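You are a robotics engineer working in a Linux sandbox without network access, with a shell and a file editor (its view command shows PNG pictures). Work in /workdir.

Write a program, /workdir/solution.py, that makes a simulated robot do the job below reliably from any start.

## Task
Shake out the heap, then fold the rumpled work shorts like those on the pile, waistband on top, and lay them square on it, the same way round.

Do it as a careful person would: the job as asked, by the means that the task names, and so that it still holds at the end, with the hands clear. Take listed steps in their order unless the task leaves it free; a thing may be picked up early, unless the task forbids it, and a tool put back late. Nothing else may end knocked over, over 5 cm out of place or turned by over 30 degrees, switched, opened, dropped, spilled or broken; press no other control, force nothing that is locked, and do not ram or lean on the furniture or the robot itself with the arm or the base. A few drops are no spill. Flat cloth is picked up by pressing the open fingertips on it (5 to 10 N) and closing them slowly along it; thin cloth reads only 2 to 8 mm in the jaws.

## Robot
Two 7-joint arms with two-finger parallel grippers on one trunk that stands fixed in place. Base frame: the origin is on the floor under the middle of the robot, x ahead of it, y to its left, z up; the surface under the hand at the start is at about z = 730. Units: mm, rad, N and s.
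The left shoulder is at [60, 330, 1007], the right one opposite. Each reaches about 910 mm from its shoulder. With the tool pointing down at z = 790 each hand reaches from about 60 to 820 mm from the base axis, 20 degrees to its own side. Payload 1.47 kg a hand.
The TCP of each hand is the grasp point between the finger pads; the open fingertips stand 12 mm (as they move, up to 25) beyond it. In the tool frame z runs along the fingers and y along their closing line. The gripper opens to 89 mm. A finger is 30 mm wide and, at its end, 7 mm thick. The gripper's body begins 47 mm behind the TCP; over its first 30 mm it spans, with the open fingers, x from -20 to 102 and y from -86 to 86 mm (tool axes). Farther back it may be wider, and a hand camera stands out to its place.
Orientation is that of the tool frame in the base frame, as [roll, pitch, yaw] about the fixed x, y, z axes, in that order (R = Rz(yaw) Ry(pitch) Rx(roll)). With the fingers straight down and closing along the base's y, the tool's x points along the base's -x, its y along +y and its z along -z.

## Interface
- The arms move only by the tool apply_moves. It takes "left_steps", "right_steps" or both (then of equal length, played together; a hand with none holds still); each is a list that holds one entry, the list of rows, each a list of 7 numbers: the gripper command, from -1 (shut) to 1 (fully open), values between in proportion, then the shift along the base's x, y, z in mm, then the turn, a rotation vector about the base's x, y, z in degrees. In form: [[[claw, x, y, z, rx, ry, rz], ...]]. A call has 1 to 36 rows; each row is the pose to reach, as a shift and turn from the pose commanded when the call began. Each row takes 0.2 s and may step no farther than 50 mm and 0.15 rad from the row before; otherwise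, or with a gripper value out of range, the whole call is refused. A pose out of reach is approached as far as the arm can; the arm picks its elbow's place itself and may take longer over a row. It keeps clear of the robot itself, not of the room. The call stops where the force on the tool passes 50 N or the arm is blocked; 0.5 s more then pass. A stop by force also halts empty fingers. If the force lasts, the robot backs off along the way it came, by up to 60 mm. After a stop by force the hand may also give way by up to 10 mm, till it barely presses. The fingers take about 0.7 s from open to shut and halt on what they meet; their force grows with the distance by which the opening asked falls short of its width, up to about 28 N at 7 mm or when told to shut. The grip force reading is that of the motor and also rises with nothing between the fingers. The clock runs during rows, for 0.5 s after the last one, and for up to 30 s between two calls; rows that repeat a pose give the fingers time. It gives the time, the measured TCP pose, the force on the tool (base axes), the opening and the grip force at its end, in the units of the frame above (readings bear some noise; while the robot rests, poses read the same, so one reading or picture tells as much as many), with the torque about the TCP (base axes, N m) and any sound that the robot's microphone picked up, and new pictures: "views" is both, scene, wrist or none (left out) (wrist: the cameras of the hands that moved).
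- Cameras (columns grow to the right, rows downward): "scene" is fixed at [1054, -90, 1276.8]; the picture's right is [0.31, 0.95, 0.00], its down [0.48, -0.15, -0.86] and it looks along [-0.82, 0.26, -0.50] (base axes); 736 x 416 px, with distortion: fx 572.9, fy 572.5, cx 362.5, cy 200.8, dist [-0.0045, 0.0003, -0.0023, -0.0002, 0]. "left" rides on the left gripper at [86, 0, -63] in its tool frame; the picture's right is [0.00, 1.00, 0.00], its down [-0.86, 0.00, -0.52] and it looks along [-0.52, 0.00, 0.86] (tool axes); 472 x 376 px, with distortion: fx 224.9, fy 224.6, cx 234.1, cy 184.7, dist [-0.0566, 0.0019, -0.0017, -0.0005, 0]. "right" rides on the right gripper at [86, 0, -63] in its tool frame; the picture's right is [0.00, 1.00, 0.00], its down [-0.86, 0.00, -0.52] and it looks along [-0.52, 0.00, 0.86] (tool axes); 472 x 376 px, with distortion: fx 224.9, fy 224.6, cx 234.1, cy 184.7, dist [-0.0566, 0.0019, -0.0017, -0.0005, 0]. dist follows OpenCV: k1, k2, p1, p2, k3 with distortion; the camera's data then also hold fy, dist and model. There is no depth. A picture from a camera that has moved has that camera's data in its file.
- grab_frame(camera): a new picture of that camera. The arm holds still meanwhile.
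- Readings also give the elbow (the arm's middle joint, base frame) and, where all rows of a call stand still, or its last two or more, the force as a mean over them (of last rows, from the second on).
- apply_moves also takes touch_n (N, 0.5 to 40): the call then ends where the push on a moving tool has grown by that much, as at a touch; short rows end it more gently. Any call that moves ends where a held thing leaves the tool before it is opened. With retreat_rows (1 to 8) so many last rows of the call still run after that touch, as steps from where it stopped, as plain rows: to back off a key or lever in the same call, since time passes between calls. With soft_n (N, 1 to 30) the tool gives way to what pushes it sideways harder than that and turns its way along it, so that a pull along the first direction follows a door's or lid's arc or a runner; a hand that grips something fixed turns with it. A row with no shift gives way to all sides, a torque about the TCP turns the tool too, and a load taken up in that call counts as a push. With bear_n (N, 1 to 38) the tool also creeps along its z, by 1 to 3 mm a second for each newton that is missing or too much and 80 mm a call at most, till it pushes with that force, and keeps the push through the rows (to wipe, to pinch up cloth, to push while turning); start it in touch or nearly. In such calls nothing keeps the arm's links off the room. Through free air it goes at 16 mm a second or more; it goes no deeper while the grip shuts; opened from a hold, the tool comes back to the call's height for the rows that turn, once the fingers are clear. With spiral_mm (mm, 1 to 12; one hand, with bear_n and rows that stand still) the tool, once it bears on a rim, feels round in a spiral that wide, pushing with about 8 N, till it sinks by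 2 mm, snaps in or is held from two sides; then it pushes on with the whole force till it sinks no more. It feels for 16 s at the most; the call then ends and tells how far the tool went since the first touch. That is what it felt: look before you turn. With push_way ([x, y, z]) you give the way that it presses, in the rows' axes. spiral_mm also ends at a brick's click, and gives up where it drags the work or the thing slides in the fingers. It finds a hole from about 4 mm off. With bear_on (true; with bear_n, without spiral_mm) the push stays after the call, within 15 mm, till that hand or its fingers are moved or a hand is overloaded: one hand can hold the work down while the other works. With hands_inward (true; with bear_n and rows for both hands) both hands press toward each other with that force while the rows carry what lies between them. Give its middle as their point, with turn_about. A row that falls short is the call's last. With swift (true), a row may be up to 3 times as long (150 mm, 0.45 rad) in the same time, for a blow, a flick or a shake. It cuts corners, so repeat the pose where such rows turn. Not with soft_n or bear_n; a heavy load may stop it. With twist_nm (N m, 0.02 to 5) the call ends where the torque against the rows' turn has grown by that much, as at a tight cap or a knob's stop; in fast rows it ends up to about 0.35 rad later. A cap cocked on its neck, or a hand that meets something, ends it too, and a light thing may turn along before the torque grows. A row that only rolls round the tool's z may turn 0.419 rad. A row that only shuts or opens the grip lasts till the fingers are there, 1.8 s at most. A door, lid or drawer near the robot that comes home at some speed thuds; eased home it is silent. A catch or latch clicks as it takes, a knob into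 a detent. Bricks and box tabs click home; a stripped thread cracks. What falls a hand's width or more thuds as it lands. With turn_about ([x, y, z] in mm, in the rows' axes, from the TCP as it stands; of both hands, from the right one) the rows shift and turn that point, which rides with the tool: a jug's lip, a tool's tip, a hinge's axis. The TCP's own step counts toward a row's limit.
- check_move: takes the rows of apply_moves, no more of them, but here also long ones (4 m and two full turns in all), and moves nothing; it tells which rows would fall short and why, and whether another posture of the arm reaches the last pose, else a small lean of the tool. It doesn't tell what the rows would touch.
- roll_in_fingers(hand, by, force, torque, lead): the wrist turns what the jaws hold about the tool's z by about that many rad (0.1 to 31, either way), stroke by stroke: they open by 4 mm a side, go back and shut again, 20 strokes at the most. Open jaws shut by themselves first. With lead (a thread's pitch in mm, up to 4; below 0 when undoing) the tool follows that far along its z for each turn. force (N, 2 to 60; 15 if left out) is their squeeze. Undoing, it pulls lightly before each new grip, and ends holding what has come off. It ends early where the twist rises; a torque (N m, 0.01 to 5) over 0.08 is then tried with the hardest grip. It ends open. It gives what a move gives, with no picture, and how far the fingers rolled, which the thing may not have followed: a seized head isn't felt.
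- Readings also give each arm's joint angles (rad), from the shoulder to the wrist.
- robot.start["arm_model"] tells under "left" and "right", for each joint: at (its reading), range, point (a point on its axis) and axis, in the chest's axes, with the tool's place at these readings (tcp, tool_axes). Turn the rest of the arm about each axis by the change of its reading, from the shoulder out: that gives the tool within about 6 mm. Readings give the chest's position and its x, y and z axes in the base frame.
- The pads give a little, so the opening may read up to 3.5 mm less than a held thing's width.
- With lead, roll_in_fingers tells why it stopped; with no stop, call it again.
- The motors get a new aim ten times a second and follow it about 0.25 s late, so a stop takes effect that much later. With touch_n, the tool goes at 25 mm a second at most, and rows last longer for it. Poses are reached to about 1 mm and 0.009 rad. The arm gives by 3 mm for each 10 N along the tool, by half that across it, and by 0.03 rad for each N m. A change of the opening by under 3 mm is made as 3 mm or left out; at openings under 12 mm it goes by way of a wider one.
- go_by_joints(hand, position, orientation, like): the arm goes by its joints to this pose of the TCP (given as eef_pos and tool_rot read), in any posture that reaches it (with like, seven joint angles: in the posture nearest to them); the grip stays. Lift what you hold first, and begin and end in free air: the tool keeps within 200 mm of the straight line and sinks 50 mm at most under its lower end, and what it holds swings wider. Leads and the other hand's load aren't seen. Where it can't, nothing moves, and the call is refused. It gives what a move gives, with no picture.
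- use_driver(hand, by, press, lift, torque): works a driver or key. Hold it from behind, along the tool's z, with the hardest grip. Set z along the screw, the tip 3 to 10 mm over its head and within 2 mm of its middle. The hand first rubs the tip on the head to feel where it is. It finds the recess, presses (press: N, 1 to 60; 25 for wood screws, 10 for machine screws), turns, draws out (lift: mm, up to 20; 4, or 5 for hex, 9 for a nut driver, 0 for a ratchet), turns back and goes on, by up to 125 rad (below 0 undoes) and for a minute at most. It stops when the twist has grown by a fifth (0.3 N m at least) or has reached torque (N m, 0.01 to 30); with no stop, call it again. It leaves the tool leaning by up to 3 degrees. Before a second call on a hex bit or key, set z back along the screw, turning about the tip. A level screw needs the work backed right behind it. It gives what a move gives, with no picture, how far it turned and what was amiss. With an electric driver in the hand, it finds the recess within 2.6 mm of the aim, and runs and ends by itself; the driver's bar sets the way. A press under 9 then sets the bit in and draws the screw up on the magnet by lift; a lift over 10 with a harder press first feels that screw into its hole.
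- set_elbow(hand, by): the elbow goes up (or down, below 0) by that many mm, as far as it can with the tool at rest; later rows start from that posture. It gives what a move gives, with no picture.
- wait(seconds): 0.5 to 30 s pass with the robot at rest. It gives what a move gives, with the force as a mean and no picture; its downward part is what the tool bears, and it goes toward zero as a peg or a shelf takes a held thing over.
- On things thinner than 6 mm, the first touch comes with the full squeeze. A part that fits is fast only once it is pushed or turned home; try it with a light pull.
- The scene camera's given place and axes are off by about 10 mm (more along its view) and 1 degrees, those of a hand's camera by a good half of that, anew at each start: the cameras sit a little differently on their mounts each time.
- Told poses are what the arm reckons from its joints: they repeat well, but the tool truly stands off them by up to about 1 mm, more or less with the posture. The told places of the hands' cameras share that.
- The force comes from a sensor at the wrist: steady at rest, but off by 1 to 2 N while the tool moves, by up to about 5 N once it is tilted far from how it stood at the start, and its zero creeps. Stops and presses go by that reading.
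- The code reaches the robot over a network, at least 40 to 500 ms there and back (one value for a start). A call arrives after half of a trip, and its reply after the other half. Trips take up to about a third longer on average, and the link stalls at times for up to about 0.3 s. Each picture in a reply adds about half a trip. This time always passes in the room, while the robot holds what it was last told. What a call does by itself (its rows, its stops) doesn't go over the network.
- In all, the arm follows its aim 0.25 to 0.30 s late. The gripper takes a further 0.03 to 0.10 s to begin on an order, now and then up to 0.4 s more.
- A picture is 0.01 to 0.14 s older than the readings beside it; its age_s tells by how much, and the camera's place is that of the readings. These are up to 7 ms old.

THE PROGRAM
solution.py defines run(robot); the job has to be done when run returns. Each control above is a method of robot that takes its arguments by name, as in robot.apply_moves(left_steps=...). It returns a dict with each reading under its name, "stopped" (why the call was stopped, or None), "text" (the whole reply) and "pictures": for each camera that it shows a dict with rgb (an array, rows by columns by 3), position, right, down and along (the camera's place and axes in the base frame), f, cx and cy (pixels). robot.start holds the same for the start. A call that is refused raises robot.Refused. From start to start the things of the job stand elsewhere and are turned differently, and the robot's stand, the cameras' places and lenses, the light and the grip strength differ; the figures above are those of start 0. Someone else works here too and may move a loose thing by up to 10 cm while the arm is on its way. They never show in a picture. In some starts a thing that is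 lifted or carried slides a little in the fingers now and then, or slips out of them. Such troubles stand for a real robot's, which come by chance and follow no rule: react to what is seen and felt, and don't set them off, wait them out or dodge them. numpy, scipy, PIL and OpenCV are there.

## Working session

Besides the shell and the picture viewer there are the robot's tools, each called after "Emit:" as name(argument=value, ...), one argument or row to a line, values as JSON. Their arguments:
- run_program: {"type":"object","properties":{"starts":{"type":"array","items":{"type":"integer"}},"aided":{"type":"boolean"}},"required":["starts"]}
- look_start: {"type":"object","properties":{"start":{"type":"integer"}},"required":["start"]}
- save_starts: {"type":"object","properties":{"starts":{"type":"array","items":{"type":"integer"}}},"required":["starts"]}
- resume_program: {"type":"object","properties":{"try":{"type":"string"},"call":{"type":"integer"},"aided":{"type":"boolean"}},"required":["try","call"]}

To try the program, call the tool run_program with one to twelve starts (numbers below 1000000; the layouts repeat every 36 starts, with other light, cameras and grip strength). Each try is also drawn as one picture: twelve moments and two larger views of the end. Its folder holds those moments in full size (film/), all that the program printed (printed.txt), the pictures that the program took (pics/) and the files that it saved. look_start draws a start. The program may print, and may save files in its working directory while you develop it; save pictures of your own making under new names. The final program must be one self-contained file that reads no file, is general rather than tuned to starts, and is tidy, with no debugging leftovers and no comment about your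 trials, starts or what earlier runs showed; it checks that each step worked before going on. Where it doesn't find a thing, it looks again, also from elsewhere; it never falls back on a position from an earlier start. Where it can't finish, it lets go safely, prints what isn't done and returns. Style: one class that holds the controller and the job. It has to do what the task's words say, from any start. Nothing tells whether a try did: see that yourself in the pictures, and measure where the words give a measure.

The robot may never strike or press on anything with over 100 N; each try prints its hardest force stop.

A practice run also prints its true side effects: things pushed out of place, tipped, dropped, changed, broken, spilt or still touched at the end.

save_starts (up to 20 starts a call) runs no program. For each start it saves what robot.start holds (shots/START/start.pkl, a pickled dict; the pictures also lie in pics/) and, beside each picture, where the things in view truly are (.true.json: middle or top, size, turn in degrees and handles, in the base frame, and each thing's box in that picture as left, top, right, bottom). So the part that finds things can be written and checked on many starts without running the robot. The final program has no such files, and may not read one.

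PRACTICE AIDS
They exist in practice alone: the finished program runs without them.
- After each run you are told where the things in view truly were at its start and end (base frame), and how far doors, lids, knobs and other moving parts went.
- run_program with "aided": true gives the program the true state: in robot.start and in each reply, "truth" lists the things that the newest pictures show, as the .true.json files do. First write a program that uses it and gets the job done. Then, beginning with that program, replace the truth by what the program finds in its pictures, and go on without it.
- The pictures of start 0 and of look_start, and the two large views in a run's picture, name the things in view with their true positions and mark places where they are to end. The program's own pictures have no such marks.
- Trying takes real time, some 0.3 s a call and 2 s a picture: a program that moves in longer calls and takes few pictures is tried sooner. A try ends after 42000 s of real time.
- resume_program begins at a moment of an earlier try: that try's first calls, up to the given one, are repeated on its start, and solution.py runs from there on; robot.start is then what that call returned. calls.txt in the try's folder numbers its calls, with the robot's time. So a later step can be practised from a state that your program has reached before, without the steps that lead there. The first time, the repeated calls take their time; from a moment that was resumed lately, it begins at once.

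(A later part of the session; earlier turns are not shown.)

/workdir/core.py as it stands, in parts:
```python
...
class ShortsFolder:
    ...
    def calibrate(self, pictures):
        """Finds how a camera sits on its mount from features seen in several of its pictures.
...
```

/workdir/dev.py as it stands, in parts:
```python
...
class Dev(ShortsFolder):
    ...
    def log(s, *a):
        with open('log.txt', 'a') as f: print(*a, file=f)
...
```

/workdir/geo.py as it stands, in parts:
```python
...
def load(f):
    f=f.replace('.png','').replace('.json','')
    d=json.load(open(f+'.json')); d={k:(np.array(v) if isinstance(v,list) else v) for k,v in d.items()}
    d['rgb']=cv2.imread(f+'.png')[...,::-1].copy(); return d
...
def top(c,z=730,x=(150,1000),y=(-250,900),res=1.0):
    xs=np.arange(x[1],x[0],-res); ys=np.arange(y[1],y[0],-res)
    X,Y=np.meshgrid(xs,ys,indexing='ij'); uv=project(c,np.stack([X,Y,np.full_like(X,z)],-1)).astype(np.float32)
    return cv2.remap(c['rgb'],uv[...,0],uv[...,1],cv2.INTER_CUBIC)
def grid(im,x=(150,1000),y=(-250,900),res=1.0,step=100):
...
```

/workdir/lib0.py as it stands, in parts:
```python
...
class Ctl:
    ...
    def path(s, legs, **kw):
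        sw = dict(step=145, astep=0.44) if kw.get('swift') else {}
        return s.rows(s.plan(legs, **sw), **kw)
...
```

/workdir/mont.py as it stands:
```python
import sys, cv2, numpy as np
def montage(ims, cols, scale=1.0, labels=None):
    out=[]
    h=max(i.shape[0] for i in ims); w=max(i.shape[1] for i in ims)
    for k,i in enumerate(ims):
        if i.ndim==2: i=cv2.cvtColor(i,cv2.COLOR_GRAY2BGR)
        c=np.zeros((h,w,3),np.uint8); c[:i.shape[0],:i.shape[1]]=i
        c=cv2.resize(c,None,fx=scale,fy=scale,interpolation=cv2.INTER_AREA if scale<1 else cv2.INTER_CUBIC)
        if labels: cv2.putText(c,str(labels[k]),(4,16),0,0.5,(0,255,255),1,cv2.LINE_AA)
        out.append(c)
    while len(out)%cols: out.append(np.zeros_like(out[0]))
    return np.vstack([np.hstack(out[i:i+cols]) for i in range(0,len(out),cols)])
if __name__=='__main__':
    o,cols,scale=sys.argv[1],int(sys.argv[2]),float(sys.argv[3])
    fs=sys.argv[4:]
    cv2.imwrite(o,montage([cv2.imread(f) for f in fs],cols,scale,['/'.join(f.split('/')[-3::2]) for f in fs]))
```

```bash
cd /workdir
cat > tops.py <<'E'
import sys,glob,cv2
from mont import montage
# tops.py scale cols dirs...
ims=[];lab=[]
sc,cols=float(sys.argv[1]),int(sys.argv[2])
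for d in sys.argv[3:]:
    sel=None
    if ':' in d: d,sel=d.split(':')
    fs=sorted(glob.glob(d+'/top_*.png'))
    if sel: fs=[fs[int(i)] for i in sel.split(',') if -len(fs)<=int(i)<len(fs)]
    for f in fs: ims.append(cv2.imread(f)[40:,210:]); lab.append(d.split('/')[-1]+' '+f[-6:-4])
cv2.imwrite('tmp/a.png',montage(ims,cols,sc,lab))
E
python3 tops.py 0.75 6 runs/010_start{0,1,2,7,10,13}:1 runs/010_start{0,1,2,7,10,13}:2 runs/010_start{0,1,2,7,10,13}:3 runs/010_start{0,1,2,7,10,13}:4; cut -c1-250 runs/010_start0/log.txt | sed -n '13,52p'
```

```text
#12 apply  t31.8 r2 l[604, 162, 1140] F[-0.5, 0.7, 0.5] w88.7/0 e314 q[0.4, -0.0, 0.3]
== saved  call 12
#13 apply  t35.5 r6 l[522, 102, 904] F[-0.8, 0.3, 0.0] w69.3/0 e301 q[0.4, -0.1, 1.5]
#14 apply  t36.8 r9 l[522, 103, 767] F[-0.6, 0.2, 0.2] w69.3/0 e294 q[0.4, -0.3, 1.6]
#15 apply {'bear_n': 7.0} t38.0 r17 l[522, 103, 758] F[-0.5, 0.5, 0.8] w69.3/0 e293 q[0.4, -0.3, 1.6]
#16 apply {'bear_n': 7.0} t42.5 r85 l[523, 103, 758] F[-0.7, 1.1, 6.6] w6.7/20 e293 q[0.4, -0.3, 1.6]
== pinched True 6.7
#17 apply  t47.6 r72 l[599, 151, 1396] F[-0.2, 0.4, -2.1] w6.4/18 e314 q[0.4, 0.0, 0.3]
#18 apply {'swift': True} t50.2 r33 l[596, 149, 1400] F[-1.4, 0.4, -1.1] w6.4/18 e312 q[0.4, 0.0, 0.3]
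#19 apply  t56.0 r64 l[268, 129, 786] F[0.1, 0.5, 0.6] w6.1/17 e286 q[0.6, -0.1, 0.9]
#20 apply  t58.5 r21 l[269, 130, 896] F[-0.3, 0.3, 0.3] w58.0/0 e299 q[0.6, 0.1, 0.7]
#21 apply  t59.3 r2 r[480, -260, 1050] F[0.1, -0.1, -0.2] w88.7/0 e-315 q[0.3, 0.0, 0.1]
#22 apply  t61.7 r4 l[425, 164, 1150] F[-0.3, 0.1, 0.2] w88.7/0 e311 q[0.3, 0.2, 0.3]
#23 apply  t63.5 r3 l[602, 163, 1136] F[-0.7, 0.0, 0.1] w88.7/0 e314 q[0.4, -0.0, 0.3]
== saved  call 23
pair 93.9880325980335 83.7734638095024 {'left': (array([718.09992167, 191.90558625]), array([718.09992167, 191.90558625, 756.12697475,   5.46286711,
         0.        ,   0.        ,   1.        ])), 'right': (array([247.84590958, 140.59927577]), array([247.84590958, 140.59927577, 756.12697475,   6.78528228,
         0.        ,   0.        ,   1.        ]))}
#24 apply  t67.2 r5 l[716, 192, 859] F[-0.2, 0.4, 0.3] w60.0/0 e303 q[0.3, -0.2, 0.4] r[247, 141, 863] F[0.1, 0.1, 0.4] w59.7/0 e-241 q[0.9, -0.4, 1.3]
#25 apply  t68.3 r6 l[716, 192, 764] F[-0.3, 0.2, 0.5] w60.0/0 e306 q[0.3, -0.3, 0.4] r[247, 141, 768] F[0.5, -0.4, -0.2] w59.7/0 e-206 q[0.7, -0.6, 1.5]
#26 apply {'bear_n': 7.0} t69.4 r10 l[717, 191, 756] F[-0.4, 0.7, 3.5] w60.0/0 e306 q[0.3, -0.3, 0.4] r[248, 141, 758] F[-0.2, -0.3, 0.5] w59.7/0 e-201 q[0.7, -0.6, 1.5]
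#27 apply {'bear_n': 7.0} t73.0 r51 l[719, 194, 765] F[-0.3, 2.2, 6.9] w8.7/27 e306 q[0.3, -0.3, 0.4] r[248, 142, 756] F[1.0, -1.8, 7.7] w4.1/28 e-200 q[0.7, -0.6, 1.5]
== pinched True 473 8.7 4.1
#28 apply  t78.7 r76 l[557, 368, 1324] F[-0.5, 0.2, -0.6] w7.5/24 e331 q[0.1, 0.0, 1.5] r[559, -71, 1326] F[-0.2, 1.5, 1.0] w4.1/28 e-306 q[0.8, -0.0, -1.1]
#29 apply {'swift': True} t81.4 r37 l[558, 368, 1324] F[0.1, 0.0, -1.7] w7.5/24 e331 q[0.1, 0.0, 1.5] r[560, -72, 1325] F[0.5, 1.6, 0.8] w4.1/28 e-306 q[0.8, -0.0, -1.1]
#30 apply  t84.1 r35 l[766, 368, 1316] F[-0.6, 0.0, -0.6] w7.5/23 e339 q[0.1, -0.0, 1.5] r[768, -71, 1318] F[-1.0, 4.1, 3.2] w4.1/28 e-321 q[0.7, -0.6, -0.9]
#31 apply  t90.0 r96 l[256, 369, 772] F[0.3, 0.7, 3.3] w7.2/23 e337 q[0.0, 0.0, 1.3] r[259, -71, 772] F[0.5, -0.8, -0.3] w3.5/28 e-293 q[1.0, -0.3, -0.4]
#32 apply  t92.5 r30 l[256, 368, 882] F[-0.3, 0.3, 0.3] w58.3/0 e316 q[0.0, 0.0, 1.3] r[260, -71, 881] F[0.4, -0.6, -1.3] w57.7/0 e-281 q[1.1, 0.1, -0.8]
#33 apply  t96.0 r6 r[479, -262, 1047] F[0.2, 0.1, 0.0] w88.7/0 e-282 q[0.7, 0.2, 0.0]
#34 apply  t101.1 r7 l[423, 162, 1148] F[-0.6, 0.4, 0.5] w88.7/0 e337 q[0.2, 0.1, 0.4]
#35 apply  t102.9 r2 l[601, 161, 1135] F[-0.9, 0.2, 0.5] w88.7/0 e313 q[0.1, -0.0, 0.3]
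== saved  call 35
pair 114.19946660462048 -50.9043591483466 {'left': (array([313.43709009, 382.68244734]), array([313.43709009, 382.68244734, 756.12697475, -25.69163647,
       -31.53991097,  15.1734642 ,   1.        ])), 'right': (array([560.11475432, 182.24410817]), array([560.11475432, 182.24410817, 756.12697475,  -5.85463424,
         9.94783895,  -1.02004917,   1.        ]))}
#36 apply  t106.6 r3 l[322, 375, 860] F[-0.6, 0.2, 0.4] w60.3/0 e329 q[-0.0, -0.2, -0.3] r[555, 181, 861] F[0.3, 0.0, 0.7] w59.7/0 e-167 q[0.6, -0.7, 1.2]
#37 apply  t107.7 r5 l[322, 375, 764] F[-0.7, 0.3, 0.7] w60.3/0 e326 q[-0.0, -0.3, -0.2] r[556, 182, 765] F[0.4, 0.1, 1.0] w59.7/0 e-161 q[0.6, -0.8, 1.3]
#38 apply {'bear_n': 7.0} t108.9 r10 l[318, 377, 758] F[0.7, -0.9, 6.8] w60.9/2 e326 q[-0.0, -0.3, -0.2] r[557, 181, 758] F[0.1, 0.4, 1.3] w59.7/0 e-160 q[0.6, -0.8, 1.3]
#39 apply {'bear_n': 7.0} t112.4 r45 l[320, 376, 762] F[-0.6, -2.0, 7.0] w5.2/20 e327 q[-0.0, -0.3, -0.2] r[557, 183, 760] F[-0.9, 0.7, 6.6] w8.4/21 e-159 q[0.6, -0.7, 1.3]
== pinched True 318 5.2 8.4
```

View /workdir/tmp/a.png

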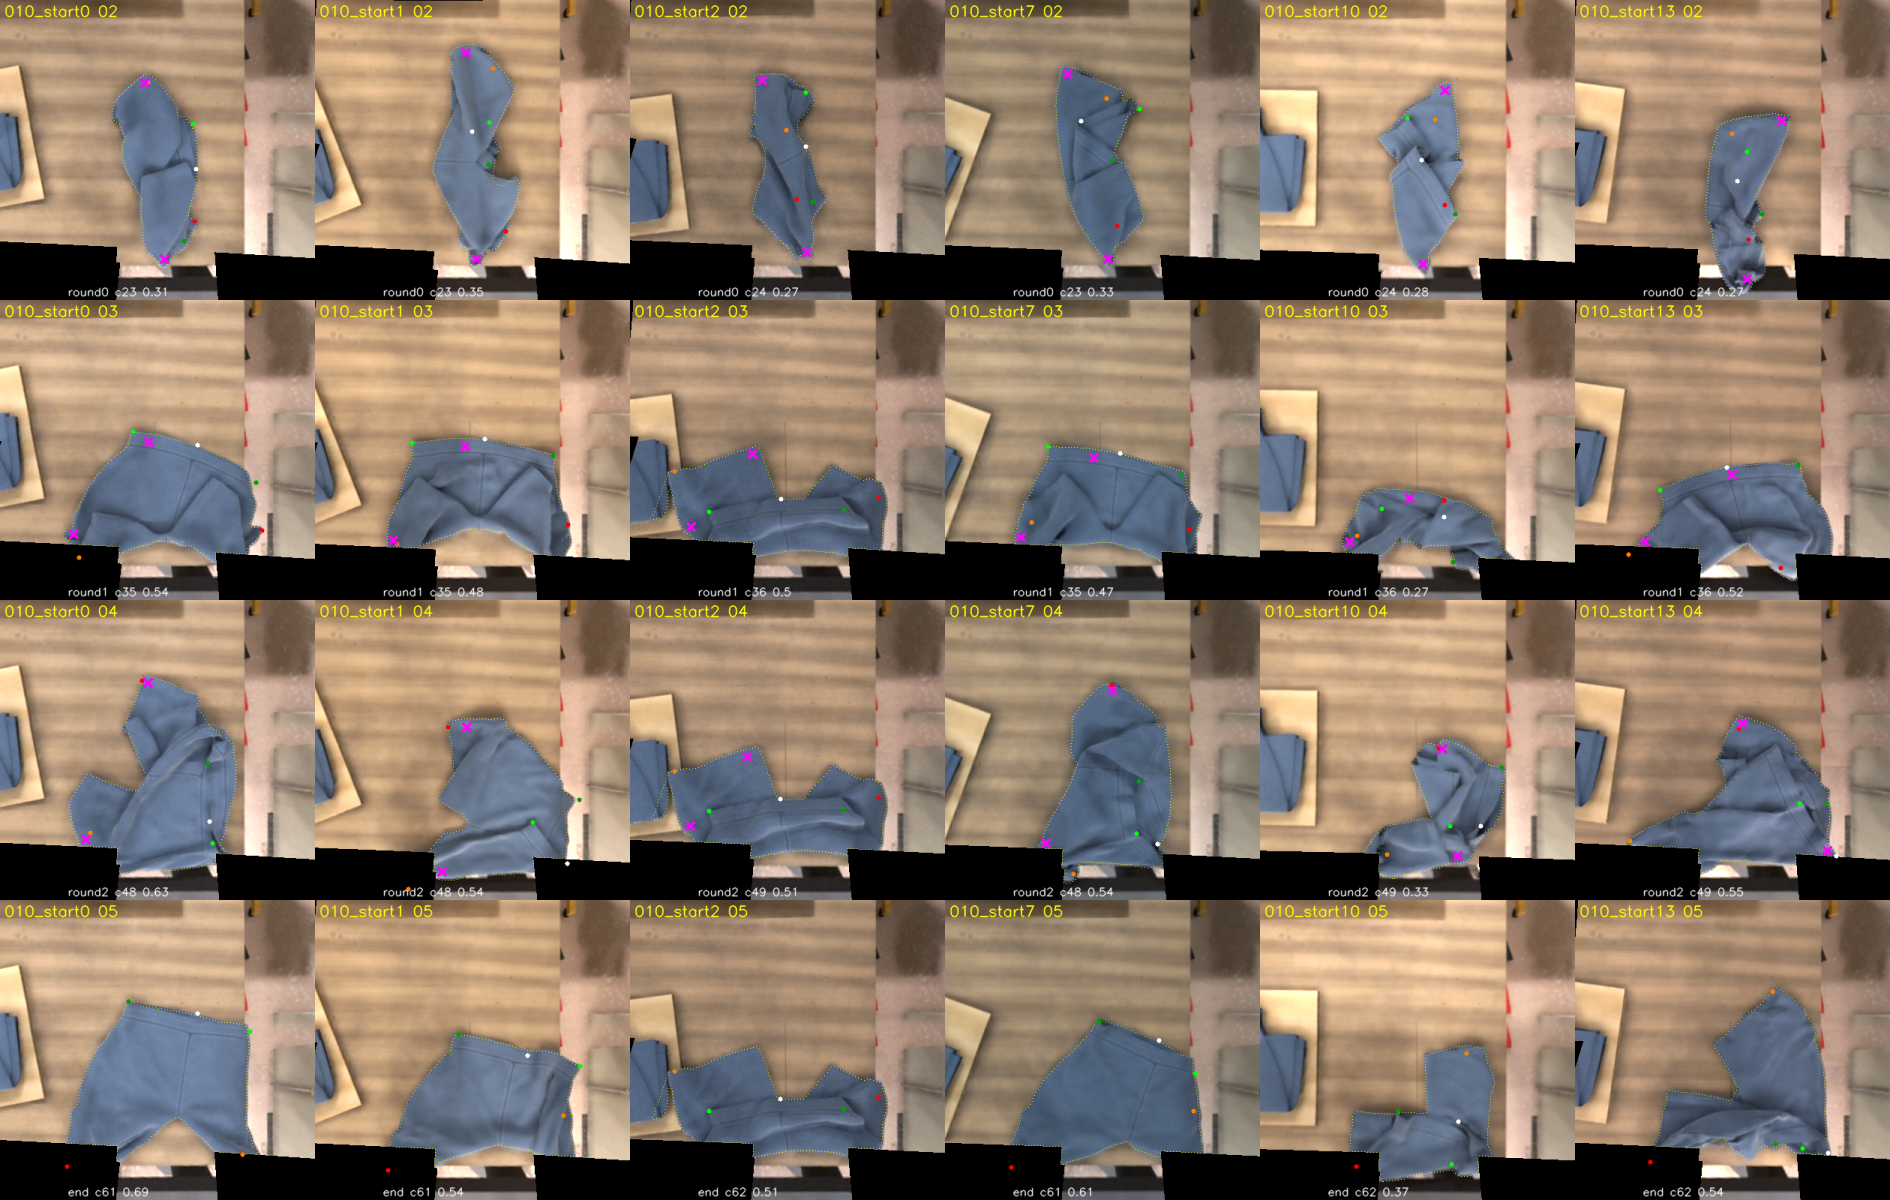

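```bash
cd /workdir; grep -A7 -m2 '^pair' runs/010_start2/log.txt | tail -5 | cut -c1-420; grep -h -v '^#\|^==\|^pair\|^  ' runs/010_start*/log.txt | cut -c1-200; grep -ho '\] [a-z][a-z ][a-z].*' runs/010_start*/log.txt | sed 's/[0-9]\+/N/g' | cut -c1-170 | sort | uniq -c
cat > tmp/t.py <<'E'
import sys; sys.path.insert(0,'/workdir')
from geo import *; from calib import fix, calibrate; import pickle, glob
from mont import montage
d=pickle.load(open('runs/010_start0/top_05.pkl','rb'))
kw=dict(x=(200,740),y=(-120,460),res=0.7)
a=grid(np.clip(top(fix(d['pictures'][0],d['mount']['left']),z=735,**kw)*1.5,0,255).astype(np.uint8),step=50,**kw)
pics=[load(f) for f in sorted(glob.glob('runs/009_start21/pics/*_left.png'))]; x=calibrate(pics)
kw=dict(x=(290,700),y=(420,830),res=0.53)
b=np.clip(top(fix(pics[1],x),z=770,**kw)*1.7,0,255).astype(np.uint8)
c,s=np.cos(np.radians(-90)),np.sin(np.radians(-90))
for u in(-158.5,158.5):
    for v in(-139,139): cv2.drawMarker(b,(int((830-619-u)/.53),int((700-495-v)/.53)),(255,0,0),cv2.MARKER_TILTED_CROSS,9)
cv2.imwrite('tmp/a.png',montage([a,grid(b,step=50,**kw)],2)[...,::-1])
E
python3 tmp/t.py
```

```text
#37 apply  t119.2 r5 l[344, 408, 862] F[1.1, 0.2, -0.3] w59.5/0 e319 q[0.6, -0.3, -0.5] r[520, 251, 857] F[-0.9, 0.1, 0.8] w58.8/0 e-116 q[0.2, -0.5, 1.2] left hand out of reach, approached as far as the arm can: row 16 (row 16: the arm would meet the other arm; short by 7.0 mm and 0.052 rad)
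#38 apply  t122.1 r4 l[344, 408, 810] F[0.8, -0.3, -1.3] w59.5/0 e408 q[-1.9, -0.6, -0.2] r[519, 252, 795] F[-0.8, -0.2, 0.1] w58.8/0 e-108 q[0.2, -0.5, 1.2] left hand out of reach, approached as far as the arm can: row 2 (row 2: the arm would meet the other arm; short by 12.0 mm and 0.0 rad)
#39 apply {'bear_n': 7.0} t123.3 r2 l[340, 411, 802] F[1.0, -0.1, -0.5] w59.5/0 e414 q[-1.9, -0.6, -0.2] r[522, 252, 789] F[-1.1, -0.2, 0.5] w58.8/0 e-106 q[0.2, -0.5, 1.2]
#40 apply {'bear_n': 7.0} t125.9 r3 l[336, 414, 793] F[1.1, 0.3, -0.2] w0.0/22 e420 q[-1.9, -0.7, -0.2] r[526, 252, 777] F[-0.9, -0.3, 0.5] w0.0/24 e-104 q[0.2, -0.5, 1.2]
== pinched False 252 0.0 0.0
      4 ] left hand out of reach, approached as far as the arm can: row N (row N: the arm would meet the other arm; short by N.N mm and N.N rad)
      2 ] left hand out of reach, approached as far as the arm can: row N (row N: the arm would meet the other arm; short by N.N mm and N.N rad) right hand out of reach, approach
      4 ] stopped in row N (left hand): the force on the tool changed by as much as was asked; the commanded pose now lies on the row's line, as far along as the tool got
      1 ] stopped in row N (right hand): the force on the tool changed by as much as was asked; the commanded pose now lies on the row's line, as far along as the tool got
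```

View /workdir/tmp/a.png

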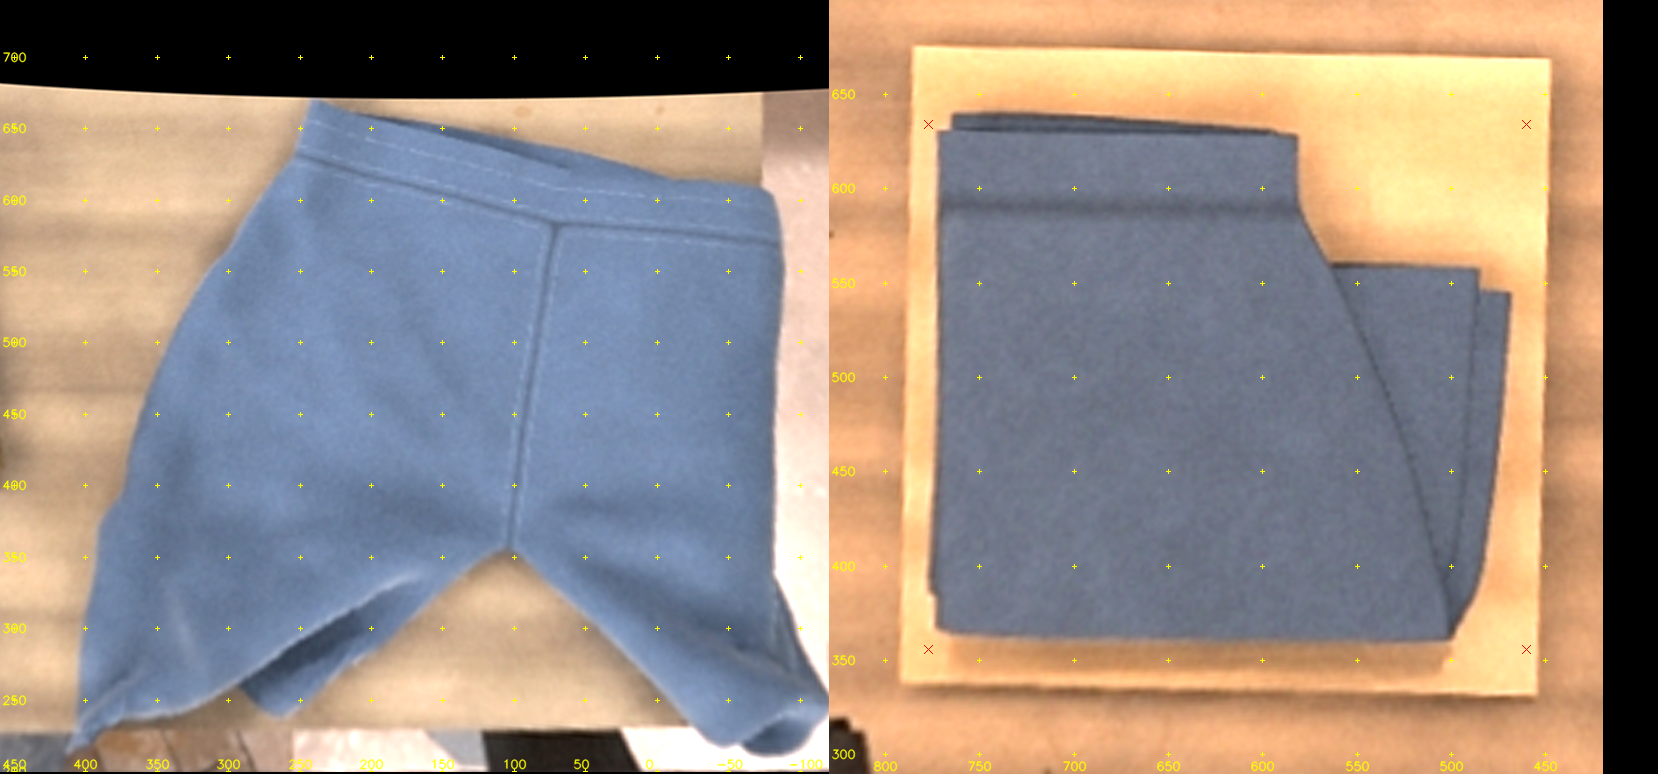

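```bash
cd /workdir && ls -la && cat core.py
```

```text
total 132
drwxr-xr-x  8 agent agent  4096 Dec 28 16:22 .
drwxr-xr-x 22 root  root   4096 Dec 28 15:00 ..
drwxr-xr-x  2 agent agent  4096 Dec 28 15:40 __pycache__
-rw-r--r--  1 agent agent   737 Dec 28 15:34 body.py
-rw-r--r--  1 agent agent  3317 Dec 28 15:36 calib.py
-rw-r--r--  1 agent agent 19420 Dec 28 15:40 core.py
-rw-r--r--  1 agent agent  3534 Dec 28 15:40 dev.py
-rw-r--r--  1 agent agent  2551 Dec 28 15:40 exp.py
-rw-r--r--  1 agent agent  1920 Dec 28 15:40 fake.py
-rw-r--r--  1 agent agent  1850 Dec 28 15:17 geo.py
-rw-r--r--  1 agent agent  1128 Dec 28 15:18 kin.py
-rw-r--r--  1 agent agent  6615 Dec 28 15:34 lib0.py
-rw-r--r--  1 agent agent    81 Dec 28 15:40 mk.sh
-rw-r--r--  1 agent agent   891 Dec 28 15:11 mont.py
drwxr-xr-x  2 agent agent  4096 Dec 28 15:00 pics
drwxr-xr-x 22 agent agent  4096 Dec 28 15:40 runs
drwxr-xr-x 38 agent agent  4096 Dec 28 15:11 shots
-rw-r--r--  1 agent agent 25505 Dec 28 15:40 solution.py
drwxr-xr-x  3 agent agent  4096 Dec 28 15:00 start0
drwxr-xr-x  2 agent agent  4096 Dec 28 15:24 tmp
-rw-r--r--  1 agent agent   471 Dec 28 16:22 tops.py
"""Shakes out a heap of shorts, folds them like those on the pile and lays them on it."""
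import cv2
import numpy as np
from scipy import ndimage
from scipy.optimize import least_squares
from scipy.spatial.transform import Rotation

HANDS = ("left", "right")
DOWN = np.diag([1.0, -1.0, -1.0])
CELL = 2.0                                    # mm per cell of the map of the table
MAP_X, MAP_Y = np.arange(140, 1020, CELL), np.arange(-260, 1000, CELL)
GRID = np.stack(np.meshgrid(MAP_X, MAP_Y, indexing="ij"), -1)
OPEN, SHUT = 1.0, -1.0


class Unfinished(Exception):
    pass


def unit(v):
    v = np.asarray(v, float)
    return v / max(np.linalg.norm(v), 1e-9)


def heading(v):
    return float(np.degrees(np.arctan2(v[1], v[0])))


def toward(angle):
    return np.array([np.cos(np.radians(angle)), np.sin(np.radians(angle))])


def wrap(angle, period=360.0):
    return (angle + period / 2) % period - period / 2


def cells(points):
    """Row and column in the map of points on the table."""
    return (np.asarray(points, float)[..., :2] - GRID[0, 0]) / CELL


def fill(polygon):
    mask = np.zeros(GRID.shape[:2], np.uint8)
    cv2.fillPoly(mask, [np.round(cells(polygon)[:, ::-1] * 16).astype(np.int32)], 1, shift=4)
    return mask > 0


def outline(mask):
    rims = cv2.findContours(mask.astype(np.uint8), cv2.RETR_EXTERNAL, cv2.CHAIN_APPROX_NONE)[0]
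    return max(rims, key=len)[:, 0, ::-1] * CELL + GRID[0, 0]


class ShortsFolder:
    def __init__(self, robot):
        self.robot = robot
        self.reading = robot.start
        self.model = robot.start["arm_model"]
        self.shoulder = {h: np.add(self.model[h]["point"][0], robot.start["chest position"]) for h in HANDS}
        self.table = 730.0
        self.mount = {h: np.zeros(6) for h in HANDS}
        self.pose = {h: np.r_[self.measured(h), OPEN] for h in HANDS}
        self.blue = 0.0
        self.pile_rim = None

    # ---- Motion. A pose is [x, y, z, yaw, lean x, lean y, grip], its angles in degrees. ----

    @staticmethod
    def rotation(pose):
        lean = Rotation.from_rotvec([-pose[5], pose[4], 0], degrees=True).inv()
        return (lean * Rotation.from_euler("z", pose[3], degrees=True)).as_matrix() @ DOWN

    def measured(self, hand):
        place = np.array(self.reading[hand + "_eef_pos"], float)
        axes = Rotation.from_euler("xyz", self.reading[hand + "_tool_rot"]).as_matrix()
        lean = unit(axes[:2, 2]) * np.degrees(np.arccos(np.clip(-axes[2, 2], -1, 1)))
        upright = self.rotation(np.r_[place, 0, lean]).T @ axes
        roll = np.degrees(self.reading[hand + "_joint angles"][6]) * (1 if hand == "left" else -1)
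        guess = heading(place - self.shoulder[hand]) + roll
        return np.r_[place, guess + wrap(-heading(upright[:, 0]) - guess), lean]

    def stretch_of(self, hand, pose):
        """Distance from the shoulder to the wrist in this pose."""
        along = self.rotation(pose)[:, 2]
        out = unit(np.r_[(pose[:3] - self.shoulder[hand])[:2], 0])
        side = unit(np.cross(np.cross(out, [0, 0, 1]), along))
        return np.linalg.norm(pose[:3] - 247 * along - 76 * side - self.shoulder[hand])

    def at(self, hand, place, yaw=None, grip=None):
        """A pose that leans no more than the arm needs to be neither stretched nor cramped."""
        now = self.pose[hand]
        pose = np.r_[place, now[3] if yaw is None else yaw, 0, 0, now[6] if grip is None else grip]
        out = unit((pose[:3] - self.shoulder[hand])[:2])
        options = []
        for lean in np.arange(-30, 1, 2.0) if self.stretch_of(hand, pose) < 340 else np.arange(0, 92, 2.0):
            pose[4:6] = lean * out
            span = self.stretch_of(hand, pose)
            options.append((max(span - 600, 0) + max(340 - span, 0) + 0.3 * abs(lean), lean))
        pose[4:6] = min(options)[1] * out
        return pose

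    def play(self, rows, **options):
        """Plays equally long lists of poses, one for each hand that moves."""
        views = options.pop("views", "none")
        count = len(next(iter(rows.values())))
        for first in range(0, count, 36):
            steps = {}
            for hand, poses in rows.items():
                start, back = self.pose[hand], self.rotation(self.pose[hand]).T
                steps[hand + "_steps"] = [[
                    [float(np.clip(p[6], -1, 1)), *(p[:3] - start[:3]).tolist(),
                     *Rotation.from_matrix(self.rotation(p) @ back).as_rotvec(degrees=True).tolist()]
                    for p in poses[first:first + 36]]]
            self.reading = self.robot.apply_moves(**steps, **options,
                                                  views=views if first + 36 >= count else "none")
            cut = bool(self.reading["stopped"]) or "out of reach" in self.reading["text"]
            for hand, poses in rows.items():
                self.pose[hand] = poses[first:first + 36][-1].copy()
                real = self.measured(hand)
                if cut or "bear_n" in options or np.linalg.norm(real[:3] - self.pose[hand][:3]) > 8:
                    self.pose[hand][:6] = real
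            if cut:
                return False
        return True

    def move(self, *legs, step=48.0, **options):
        """Goes through legs {hand: pose, "rows": least number of rows} on straight lines."""
        turn = 25.0 if options.get("swift") else 8.0
        now = {h: self.pose[h] for h in HANDS if any(h in leg for leg in legs)}
        rows = {h: [] for h in now}
        for leg in legs:
            change = {h: leg.get(h, now[h]) - now[h] for h in now}
            count = max(max(np.linalg.norm(d[:3]) / leg.get("step", step),
                            (abs(d[3]) + np.linalg.norm(d[4:6])) / turn) for d in change.values())
            count = max(int(np.ceil(count)), leg.get("rows", 1))
            for h in now:
                rows[h] += [now[h] + change[h] * (i + 1) / count for i in range(count)]
                now[h] = now[h] + change[h]
        return self.play(rows, **options)

    def shifted(self, hand, by=(0, 0, 0), grip=None):
        pose = self.pose[hand].copy()
        pose[:3] += by
        if grip is not None:
            pose[6] = grip
        return pose

    def rest_pose(self, hand):
        return self.at(hand, [480, 480, 1100] if hand == "left" else [480, -260, 1050], 0, OPEN)

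    def straighten(self, hand):
        """Brings the elbow into the upright plane of the arm."""
        pose = self.pose[hand]
        side = 1 if hand == "left" else -1
        bearing = heading(pose[:3] - self.shoulder[hand])
        like = list(self.reading[hand + "_joint angles"])
        if abs(like[2]) < 0.35:
            return
        like[0], like[2], like[4] = -side * np.radians(bearing), 0.0, 0.0
        like[6] = side * np.radians(pose[3] - bearing)
        try:
            self.reading = self.robot.go_by_joints(
                hand=hand, position=pose[:3].tolist(), like=[float(q) for q in like],
                orientation=Rotation.from_matrix(self.rotation(pose)).as_euler("xyz").tolist())
        except self.robot.Refused:
            return
        self.pose[hand][:6] = self.measured(hand)

    def rest(self):
        self.move({h: self.rest_pose(h) for h in HANDS})
        for hand in HANDS:
            self.straighten(hand)

    # ---- Cameras ----

    def eye(self, place, yaw=0.0, lean=(25, 0)):
        """The pose that puts the hand's camera at this place."""
        pose = np.r_[place, yaw, lean, OPEN]
        pose[:3] -= self.rotation(pose) @ [86, 0, -63]
        return pose

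    def look(self, **poses):
        self.move(poses, {"rows": 2}, views="wrist")
        pictures = self.reading["pictures"]
        return {h: dict(pictures[h] if h in pictures else self.robot.grab_frame(camera=h)["pictures"][h], hand=h)
                for h in poses}

    def frame(self, picture, mount=None):
        """The camera's true place and axes."""
        mount = self.mount[picture["hand"]] if mount is None else mount
        axes = np.column_stack([picture["right"], picture["down"], picture["along"]])
        return picture["position"] + axes @ mount[:3], axes @ Rotation.from_rotvec(mount[3:] / 1000).as_matrix()

    def project(self, picture, points):
        place, axes = self.frame(picture)
        local = (points - place) @ axes
        x, y = np.moveaxis(local[..., :2] / np.maximum(local[..., 2:], 1), -1, 0)
        k1, k2, p1, p2, k3 = picture["dist"]
        r2 = np.minimum(x * x + y * y, 4)
        gain = 1 + r2 * (k1 + r2 * (k2 + r2 * k3))
        u = picture["f"] * (x * gain + 2 * p1 * x * y + p2 * (r2 + 2 * x * x)) + picture["cx"]
        v = picture["fy"] * (y * gain + p1 * (r2 + 2 * y * y) + 2 * p2 * x * y) + picture["cy"]
        return u.astype(np.float32), v.astype(np.float32)

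    @staticmethod
    def clear_of_fingers(picture):
        height, width = picture["rgb"].shape[:2]
        mask = np.zeros((height, width), np.uint8)
        mask[2:int(0.53 * height), 2:-2] = 255
        mask[2:int(0.86 * height), int(0.39 * width):int(0.61 * width)] = 255
        return mask

    def calibrate(self, pictures):
        """Finds how a camera sits on its mount from features seen in several of its pictures.

        Returns the places of those features."""
        sift, found = cv2.SIFT_create(contrastThreshold=0.008), []
        for pic in pictures:
            grey = cv2.createCLAHE(2.0, (4, 4)).apply(cv2.cvtColor(pic["rgb"], cv2.COLOR_RGB2GRAY))
            keys, marks = sift.detectAndCompute(grey, self.clear_of_fingers(pic))
            lens = np.array([[pic["f"], 0, pic["cx"]], [0, pic["fy"], pic["cy"]], [0, 0, 1]])
            flat = cv2.undistortPoints(np.array([[k.pt] for k in keys]), lens, np.array(pic["dist"], float))
            found.append((np.c_[flat[:, 0], np.ones(len(keys))], marks))
        pairs = np.array([(i, j, *found[i][0][a.queryIdx], *found[j][0][a.trainIdx])
                          for i in range(len(found)) for j in range(i)
                          for a, b in cv2.BFMatcher().knnMatch(found[i][1], found[j][1], k=2)
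                          if a.distance < 0.8 * b.distance])

        def cross(mount, pairs):
            places, axes = map(np.array, zip(*(self.frame(pic, mount) for pic in pictures)))
            i, j = pairs[:, :2].astype(int).T
            a, b = np.einsum("nij,nj->ni", axes[i], pairs[:, 2:5]), np.einsum("nij,nj->ni", axes[j], pairs[:, 5:])
            normal, base = np.cross(a, b), places[j] - places[i]
            size = (normal ** 2).sum(1) + 1e-12
            far_a, far_b = ((np.cross(base, d) * normal).sum(1) / size for d in (b, a))
            miss = (base * normal).sum(1) / np.sqrt(size) / np.hypot(far_a, far_b) * pictures[0]["f"]
            return miss, places[i] + a * far_a[:, None], np.minimum(far_a, far_b)

        mount = np.zeros(6)
        for limit in (12, 3, 1.2):
            miss, points, far = cross(mount, pairs)
            good = (abs(miss) < limit) & (far > 150) & (points[:, 2] > -100)
            mount = least_squares(lambda m: np.r_[cross(m, pairs[good])[0], m / 20], mount,
                                  loss="cauchy", f_scale=limit / 3).x
        self.mount[pictures[0]["hand"]] = mount
        return cross(mount, pairs[good])[1]

    def top_view(self, picture, height):
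        """The picture's colours on a level plane over the map, and where it shows them."""
        u, v = self.project(picture, np.dstack([GRID, np.full(GRID.shape[:2], height)]))
        colour = cv2.remap(picture["rgb"].astype(np.float32), u, v, cv2.INTER_LINEAR)
        return colour, cv2.remap(self.clear_of_fingers(picture), u, v, cv2.INTER_NEAREST) > 0

    @staticmethod
    def blueness(colour):
        return np.log((colour[..., 2] + 6) / (colour[..., 0] + 6))

    def cloth_map(self, pictures, height, skip_pile=True):
        """Where every picture that shows a cell shows cloth, and where any shows the cell at all."""
        least = np.full(GRID.shape[:2], np.inf)
        for pic in pictures:
            colour, shown = self.top_view(pic, height)
            if skip_pile and self.pile_rim is not None:
                place = self.frame(pic)[0]
                shadow = np.vstack([place[:2] + (self.pile_rim - place[:2]) * (place[2] - height) / (place[2] - z)
                                    for z in (self.table + 10, self.table + 48)])
                hull = cv2.convexHull(shadow.astype(np.float32))[:, 0]
                shown &= ~ndimage.binary_dilation(fill(hull), iterations=3)
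            value = self.blueness(cv2.GaussianBlur(colour, (0, 0), 0.8)) - self.blue_level(pic)
            least = np.where(shown, np.minimum(least, value), least)
        seen = np.isfinite(least)
        return ndimage.binary_opening(seen & (least > 0), iterations=2), seen

    def blue_level(self, picture):
        """The blueness that parts the cloth from the wood in this picture."""
        colour, shown = self.top_view(picture, self.table)
        values = self.blueness(colour)[shown & (GRID[..., 0] > 240) & (GRID[..., 1] > -60)]
        wood, cloth = np.percentile(values, [10, 99])
        for _ in range(3):
            middle = (wood + cloth) / 2
            wood, cloth = np.median(values[values <= middle]), np.median(values[values >= middle])
        return wood + max(0.6 * (cloth - wood), 0.4)

    @staticmethod
    def blobs(mask, least=4000):
        labels, count = ndimage.label(mask)
        parts = [labels == i + 1 for i in range(count)]
        parts = [ndimage.binary_fill_holes(p) for p in parts if p.sum() * CELL ** 2 > least]
        return sorted(parts, key=np.sum, reverse=True)

    def get_bearings(self):
        """Calibrates both hand cameras and finds the table's height and the pile."""
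        self.move({h: self.at(h, [self.pose[h][0], 400 if h == "left" else -180, 1080]) for h in HANDS})
        self.rest()
        views = [self.look(left=self.eye(*a), right=self.eye(*b)) for a, b in (
            (([560, 620, 1180], 0, (25, 0)), ([560, -20, 1180], 20, (18, 15))),
            (([540, 640, 1100], 60, (20, 5)), ([540, -20, 1100], 80, (10, 25))),
            (([620, 440, 1150], -60, (10, -10)), ([580, -20, 1130], -30, (12, 5))),
            (([700, 520, 1100], 0, (0, 5)), ([680, -80, 1100], 20, (-5, 20))),
            (([580, 380, 1200], -10, (35, 5)), ([580, -150, 1150], 30, (25, 30))))]
        points = np.vstack([self.calibrate([v[h] for v in views]) for h in HANDS])
        near = points[(points[:, 0] > 260) & (points[:, 1] > -50) & (abs(points[:, 2] - self.table) < 25), 2]
        self.table = float(max(near, key=lambda z: (abs(near - z) < 3).sum()))
        self.table = float(np.median(near[abs(near - self.table) < 4]))
        self.rest()
        pictures = [v["left"] for v in views]
        parts = self.blobs(self.cloth_map(pictures[:1], self.table + 40)[0], 30000)
        self.pile_rim = outline(max(parts, key=lambda p: GRID[p][:, 1].mean()))

    def survey(self):
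        """Looks at the free part of the table from above and returns the shorts' silhouette."""
        self.move({"right": self.rest_pose("right")})
        self.pictures = [self.look(left=self.eye(place, 0, lean))["left"] for place, lean in (
            ([500, 170, 1230], (10, -5)), ([660, 170, 1230], (22, -5)))]
        mask, self.seen = self.cloth_map(self.pictures, self.table + 6)
        parts = self.blobs(mask, 12000)
        if not parts:
            raise Unfinished("the shorts are not to be seen on the table")
        return parts[0]

    # ---- Handling cloth ----

    def pinch_pose(self, hand, point, across, yaw_wanted=0.0, slack=60):
        """A pose over a point with both fingertips level, closing as nearly along across as the arm can."""
        bearing = heading(np.asarray(point) - self.shoulder[hand][:2])
        options = []
        for off in np.arange(-slack, slack + 1, 10.0):
            for yaw in across + 90 + off + 180 * np.arange(-3, 3):
                if abs(yaw - bearing) > 140:
                    continue
                for lean in np.arange(-35, 36, 5.0):
                    pose = np.r_[point, self.table + 25, yaw, lean * toward(yaw), OPEN]
                    span = self.stretch_of(hand, pose)
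                    cost = (0.5 * abs(off) + 0.6 * abs(lean) + 0.15 * abs(yaw - yaw_wanted)
                            + 5 * max(span - 625, 0) + 0.5 * max(320 - span, 0))
                    options.append((cost, pose))
        cost, pose = min(options, key=lambda option: option[0])
        return pose, cost

    def tip_at(self, pose, point, height):
        """The pose, moved so that the shut fingertips' lower edge is at this point and height."""
        pose = pose.copy()
        axes = self.rotation(pose)
        pose[:3] = np.r_[point, height + 10 * abs(axes[2, 0])] - 22 * axes[:, 2]
        return pose

    def pinch(self, grips, opening=60.0, clear=110.0, press=7.0):
        """Presses the open fingers on the cloth and shuts them; grips is {hand: (point, pose)}."""
        def over(height):
            return {h: np.r_[self.tip_at(pose, point, self.table + height)[:6], opening / 44.5 - 1]
                    for h, (point, pose) in grips.items()}
        high = {h: self.at(h, p[:3] + [0, 0, 60], p[3], p[6]) for h, p in over(clear).items()}
        self.move(high, over(clear))
        self.move(over(14))
        self.move({h: self.shifted(h) for h in grips}, {"rows": 2}, bear_n=press)
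        self.move(dict({h: self.shifted(h, grip=SHUT) for h in grips}, rows=5), bear_n=press)
        return all(self.holds(h) for h in grips)

    def holds(self, hand):
        return self.reading[hand + "_width"] > 1.2

    def let_go(self, hands, away=(0, 0, 110)):
        self.move(dict({h: self.shifted(h, grip=0.3) for h in hands}, rows=2), {"rows": 1},
                  {h: self.shifted(h, away, 0.3) for h in hands})

    def shake(self, hands):
        """Shakes what the hands hold up and down and to and fro."""
        legs = [{h: self.shifted(h, by) for h in hands}
                for by in ((0, 0, -110), (0, 0, 0), (0, 0, -110), (0, 0, 0), (70, 0, -20), (-30, 0, 0), (0, 0, 0))]
        self.move(*legs, {"rows": 2}, step=140, swift=True)

    def carry(self, *stations, step=48.0, **options):
        """Moves through stations {hand: (place, yaw)}, leaning the hands on the way as their reach asks."""
        now = {h: self.pose[h][:4] for h in stations[0]}
        legs = []
        for station in stations:
            goal = {h: np.r_[place, now[h][3] if yaw is None else yaw] for h, (place, yaw) in station.items()}
            count = int(np.ceil(max(np.linalg.norm((goal[h] - now[h])[:3]) for h in now) / (2.9 * step) + 1e-6))
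            for i in range(count):
                between = {h: now[h] + (goal[h] - now[h]) * (i + 1) / count for h in now}
                legs.append({h: self.at(h, p[:3], p[3]) for h, p in between.items()})
            now = goal
        return self.move(*legs, step=step, **options)

    @staticmethod
    def corner(mask, near, outward, radius=70.0, inset=22.0):
        """The grip point inside the silhouette's outermost point close to near, and the way out there."""
        rim = outline(mask)
        gap = np.linalg.norm(rim - near, axis=1)
        rim = rim[gap < gap.min() + radius]
        tip = rim[np.argmax(rim @ outward)]
        out = unit(tip - GRID[mask & (np.linalg.norm(GRID - tip, axis=2) < 55)].mean(0))
        return tip - inset * out, out
```

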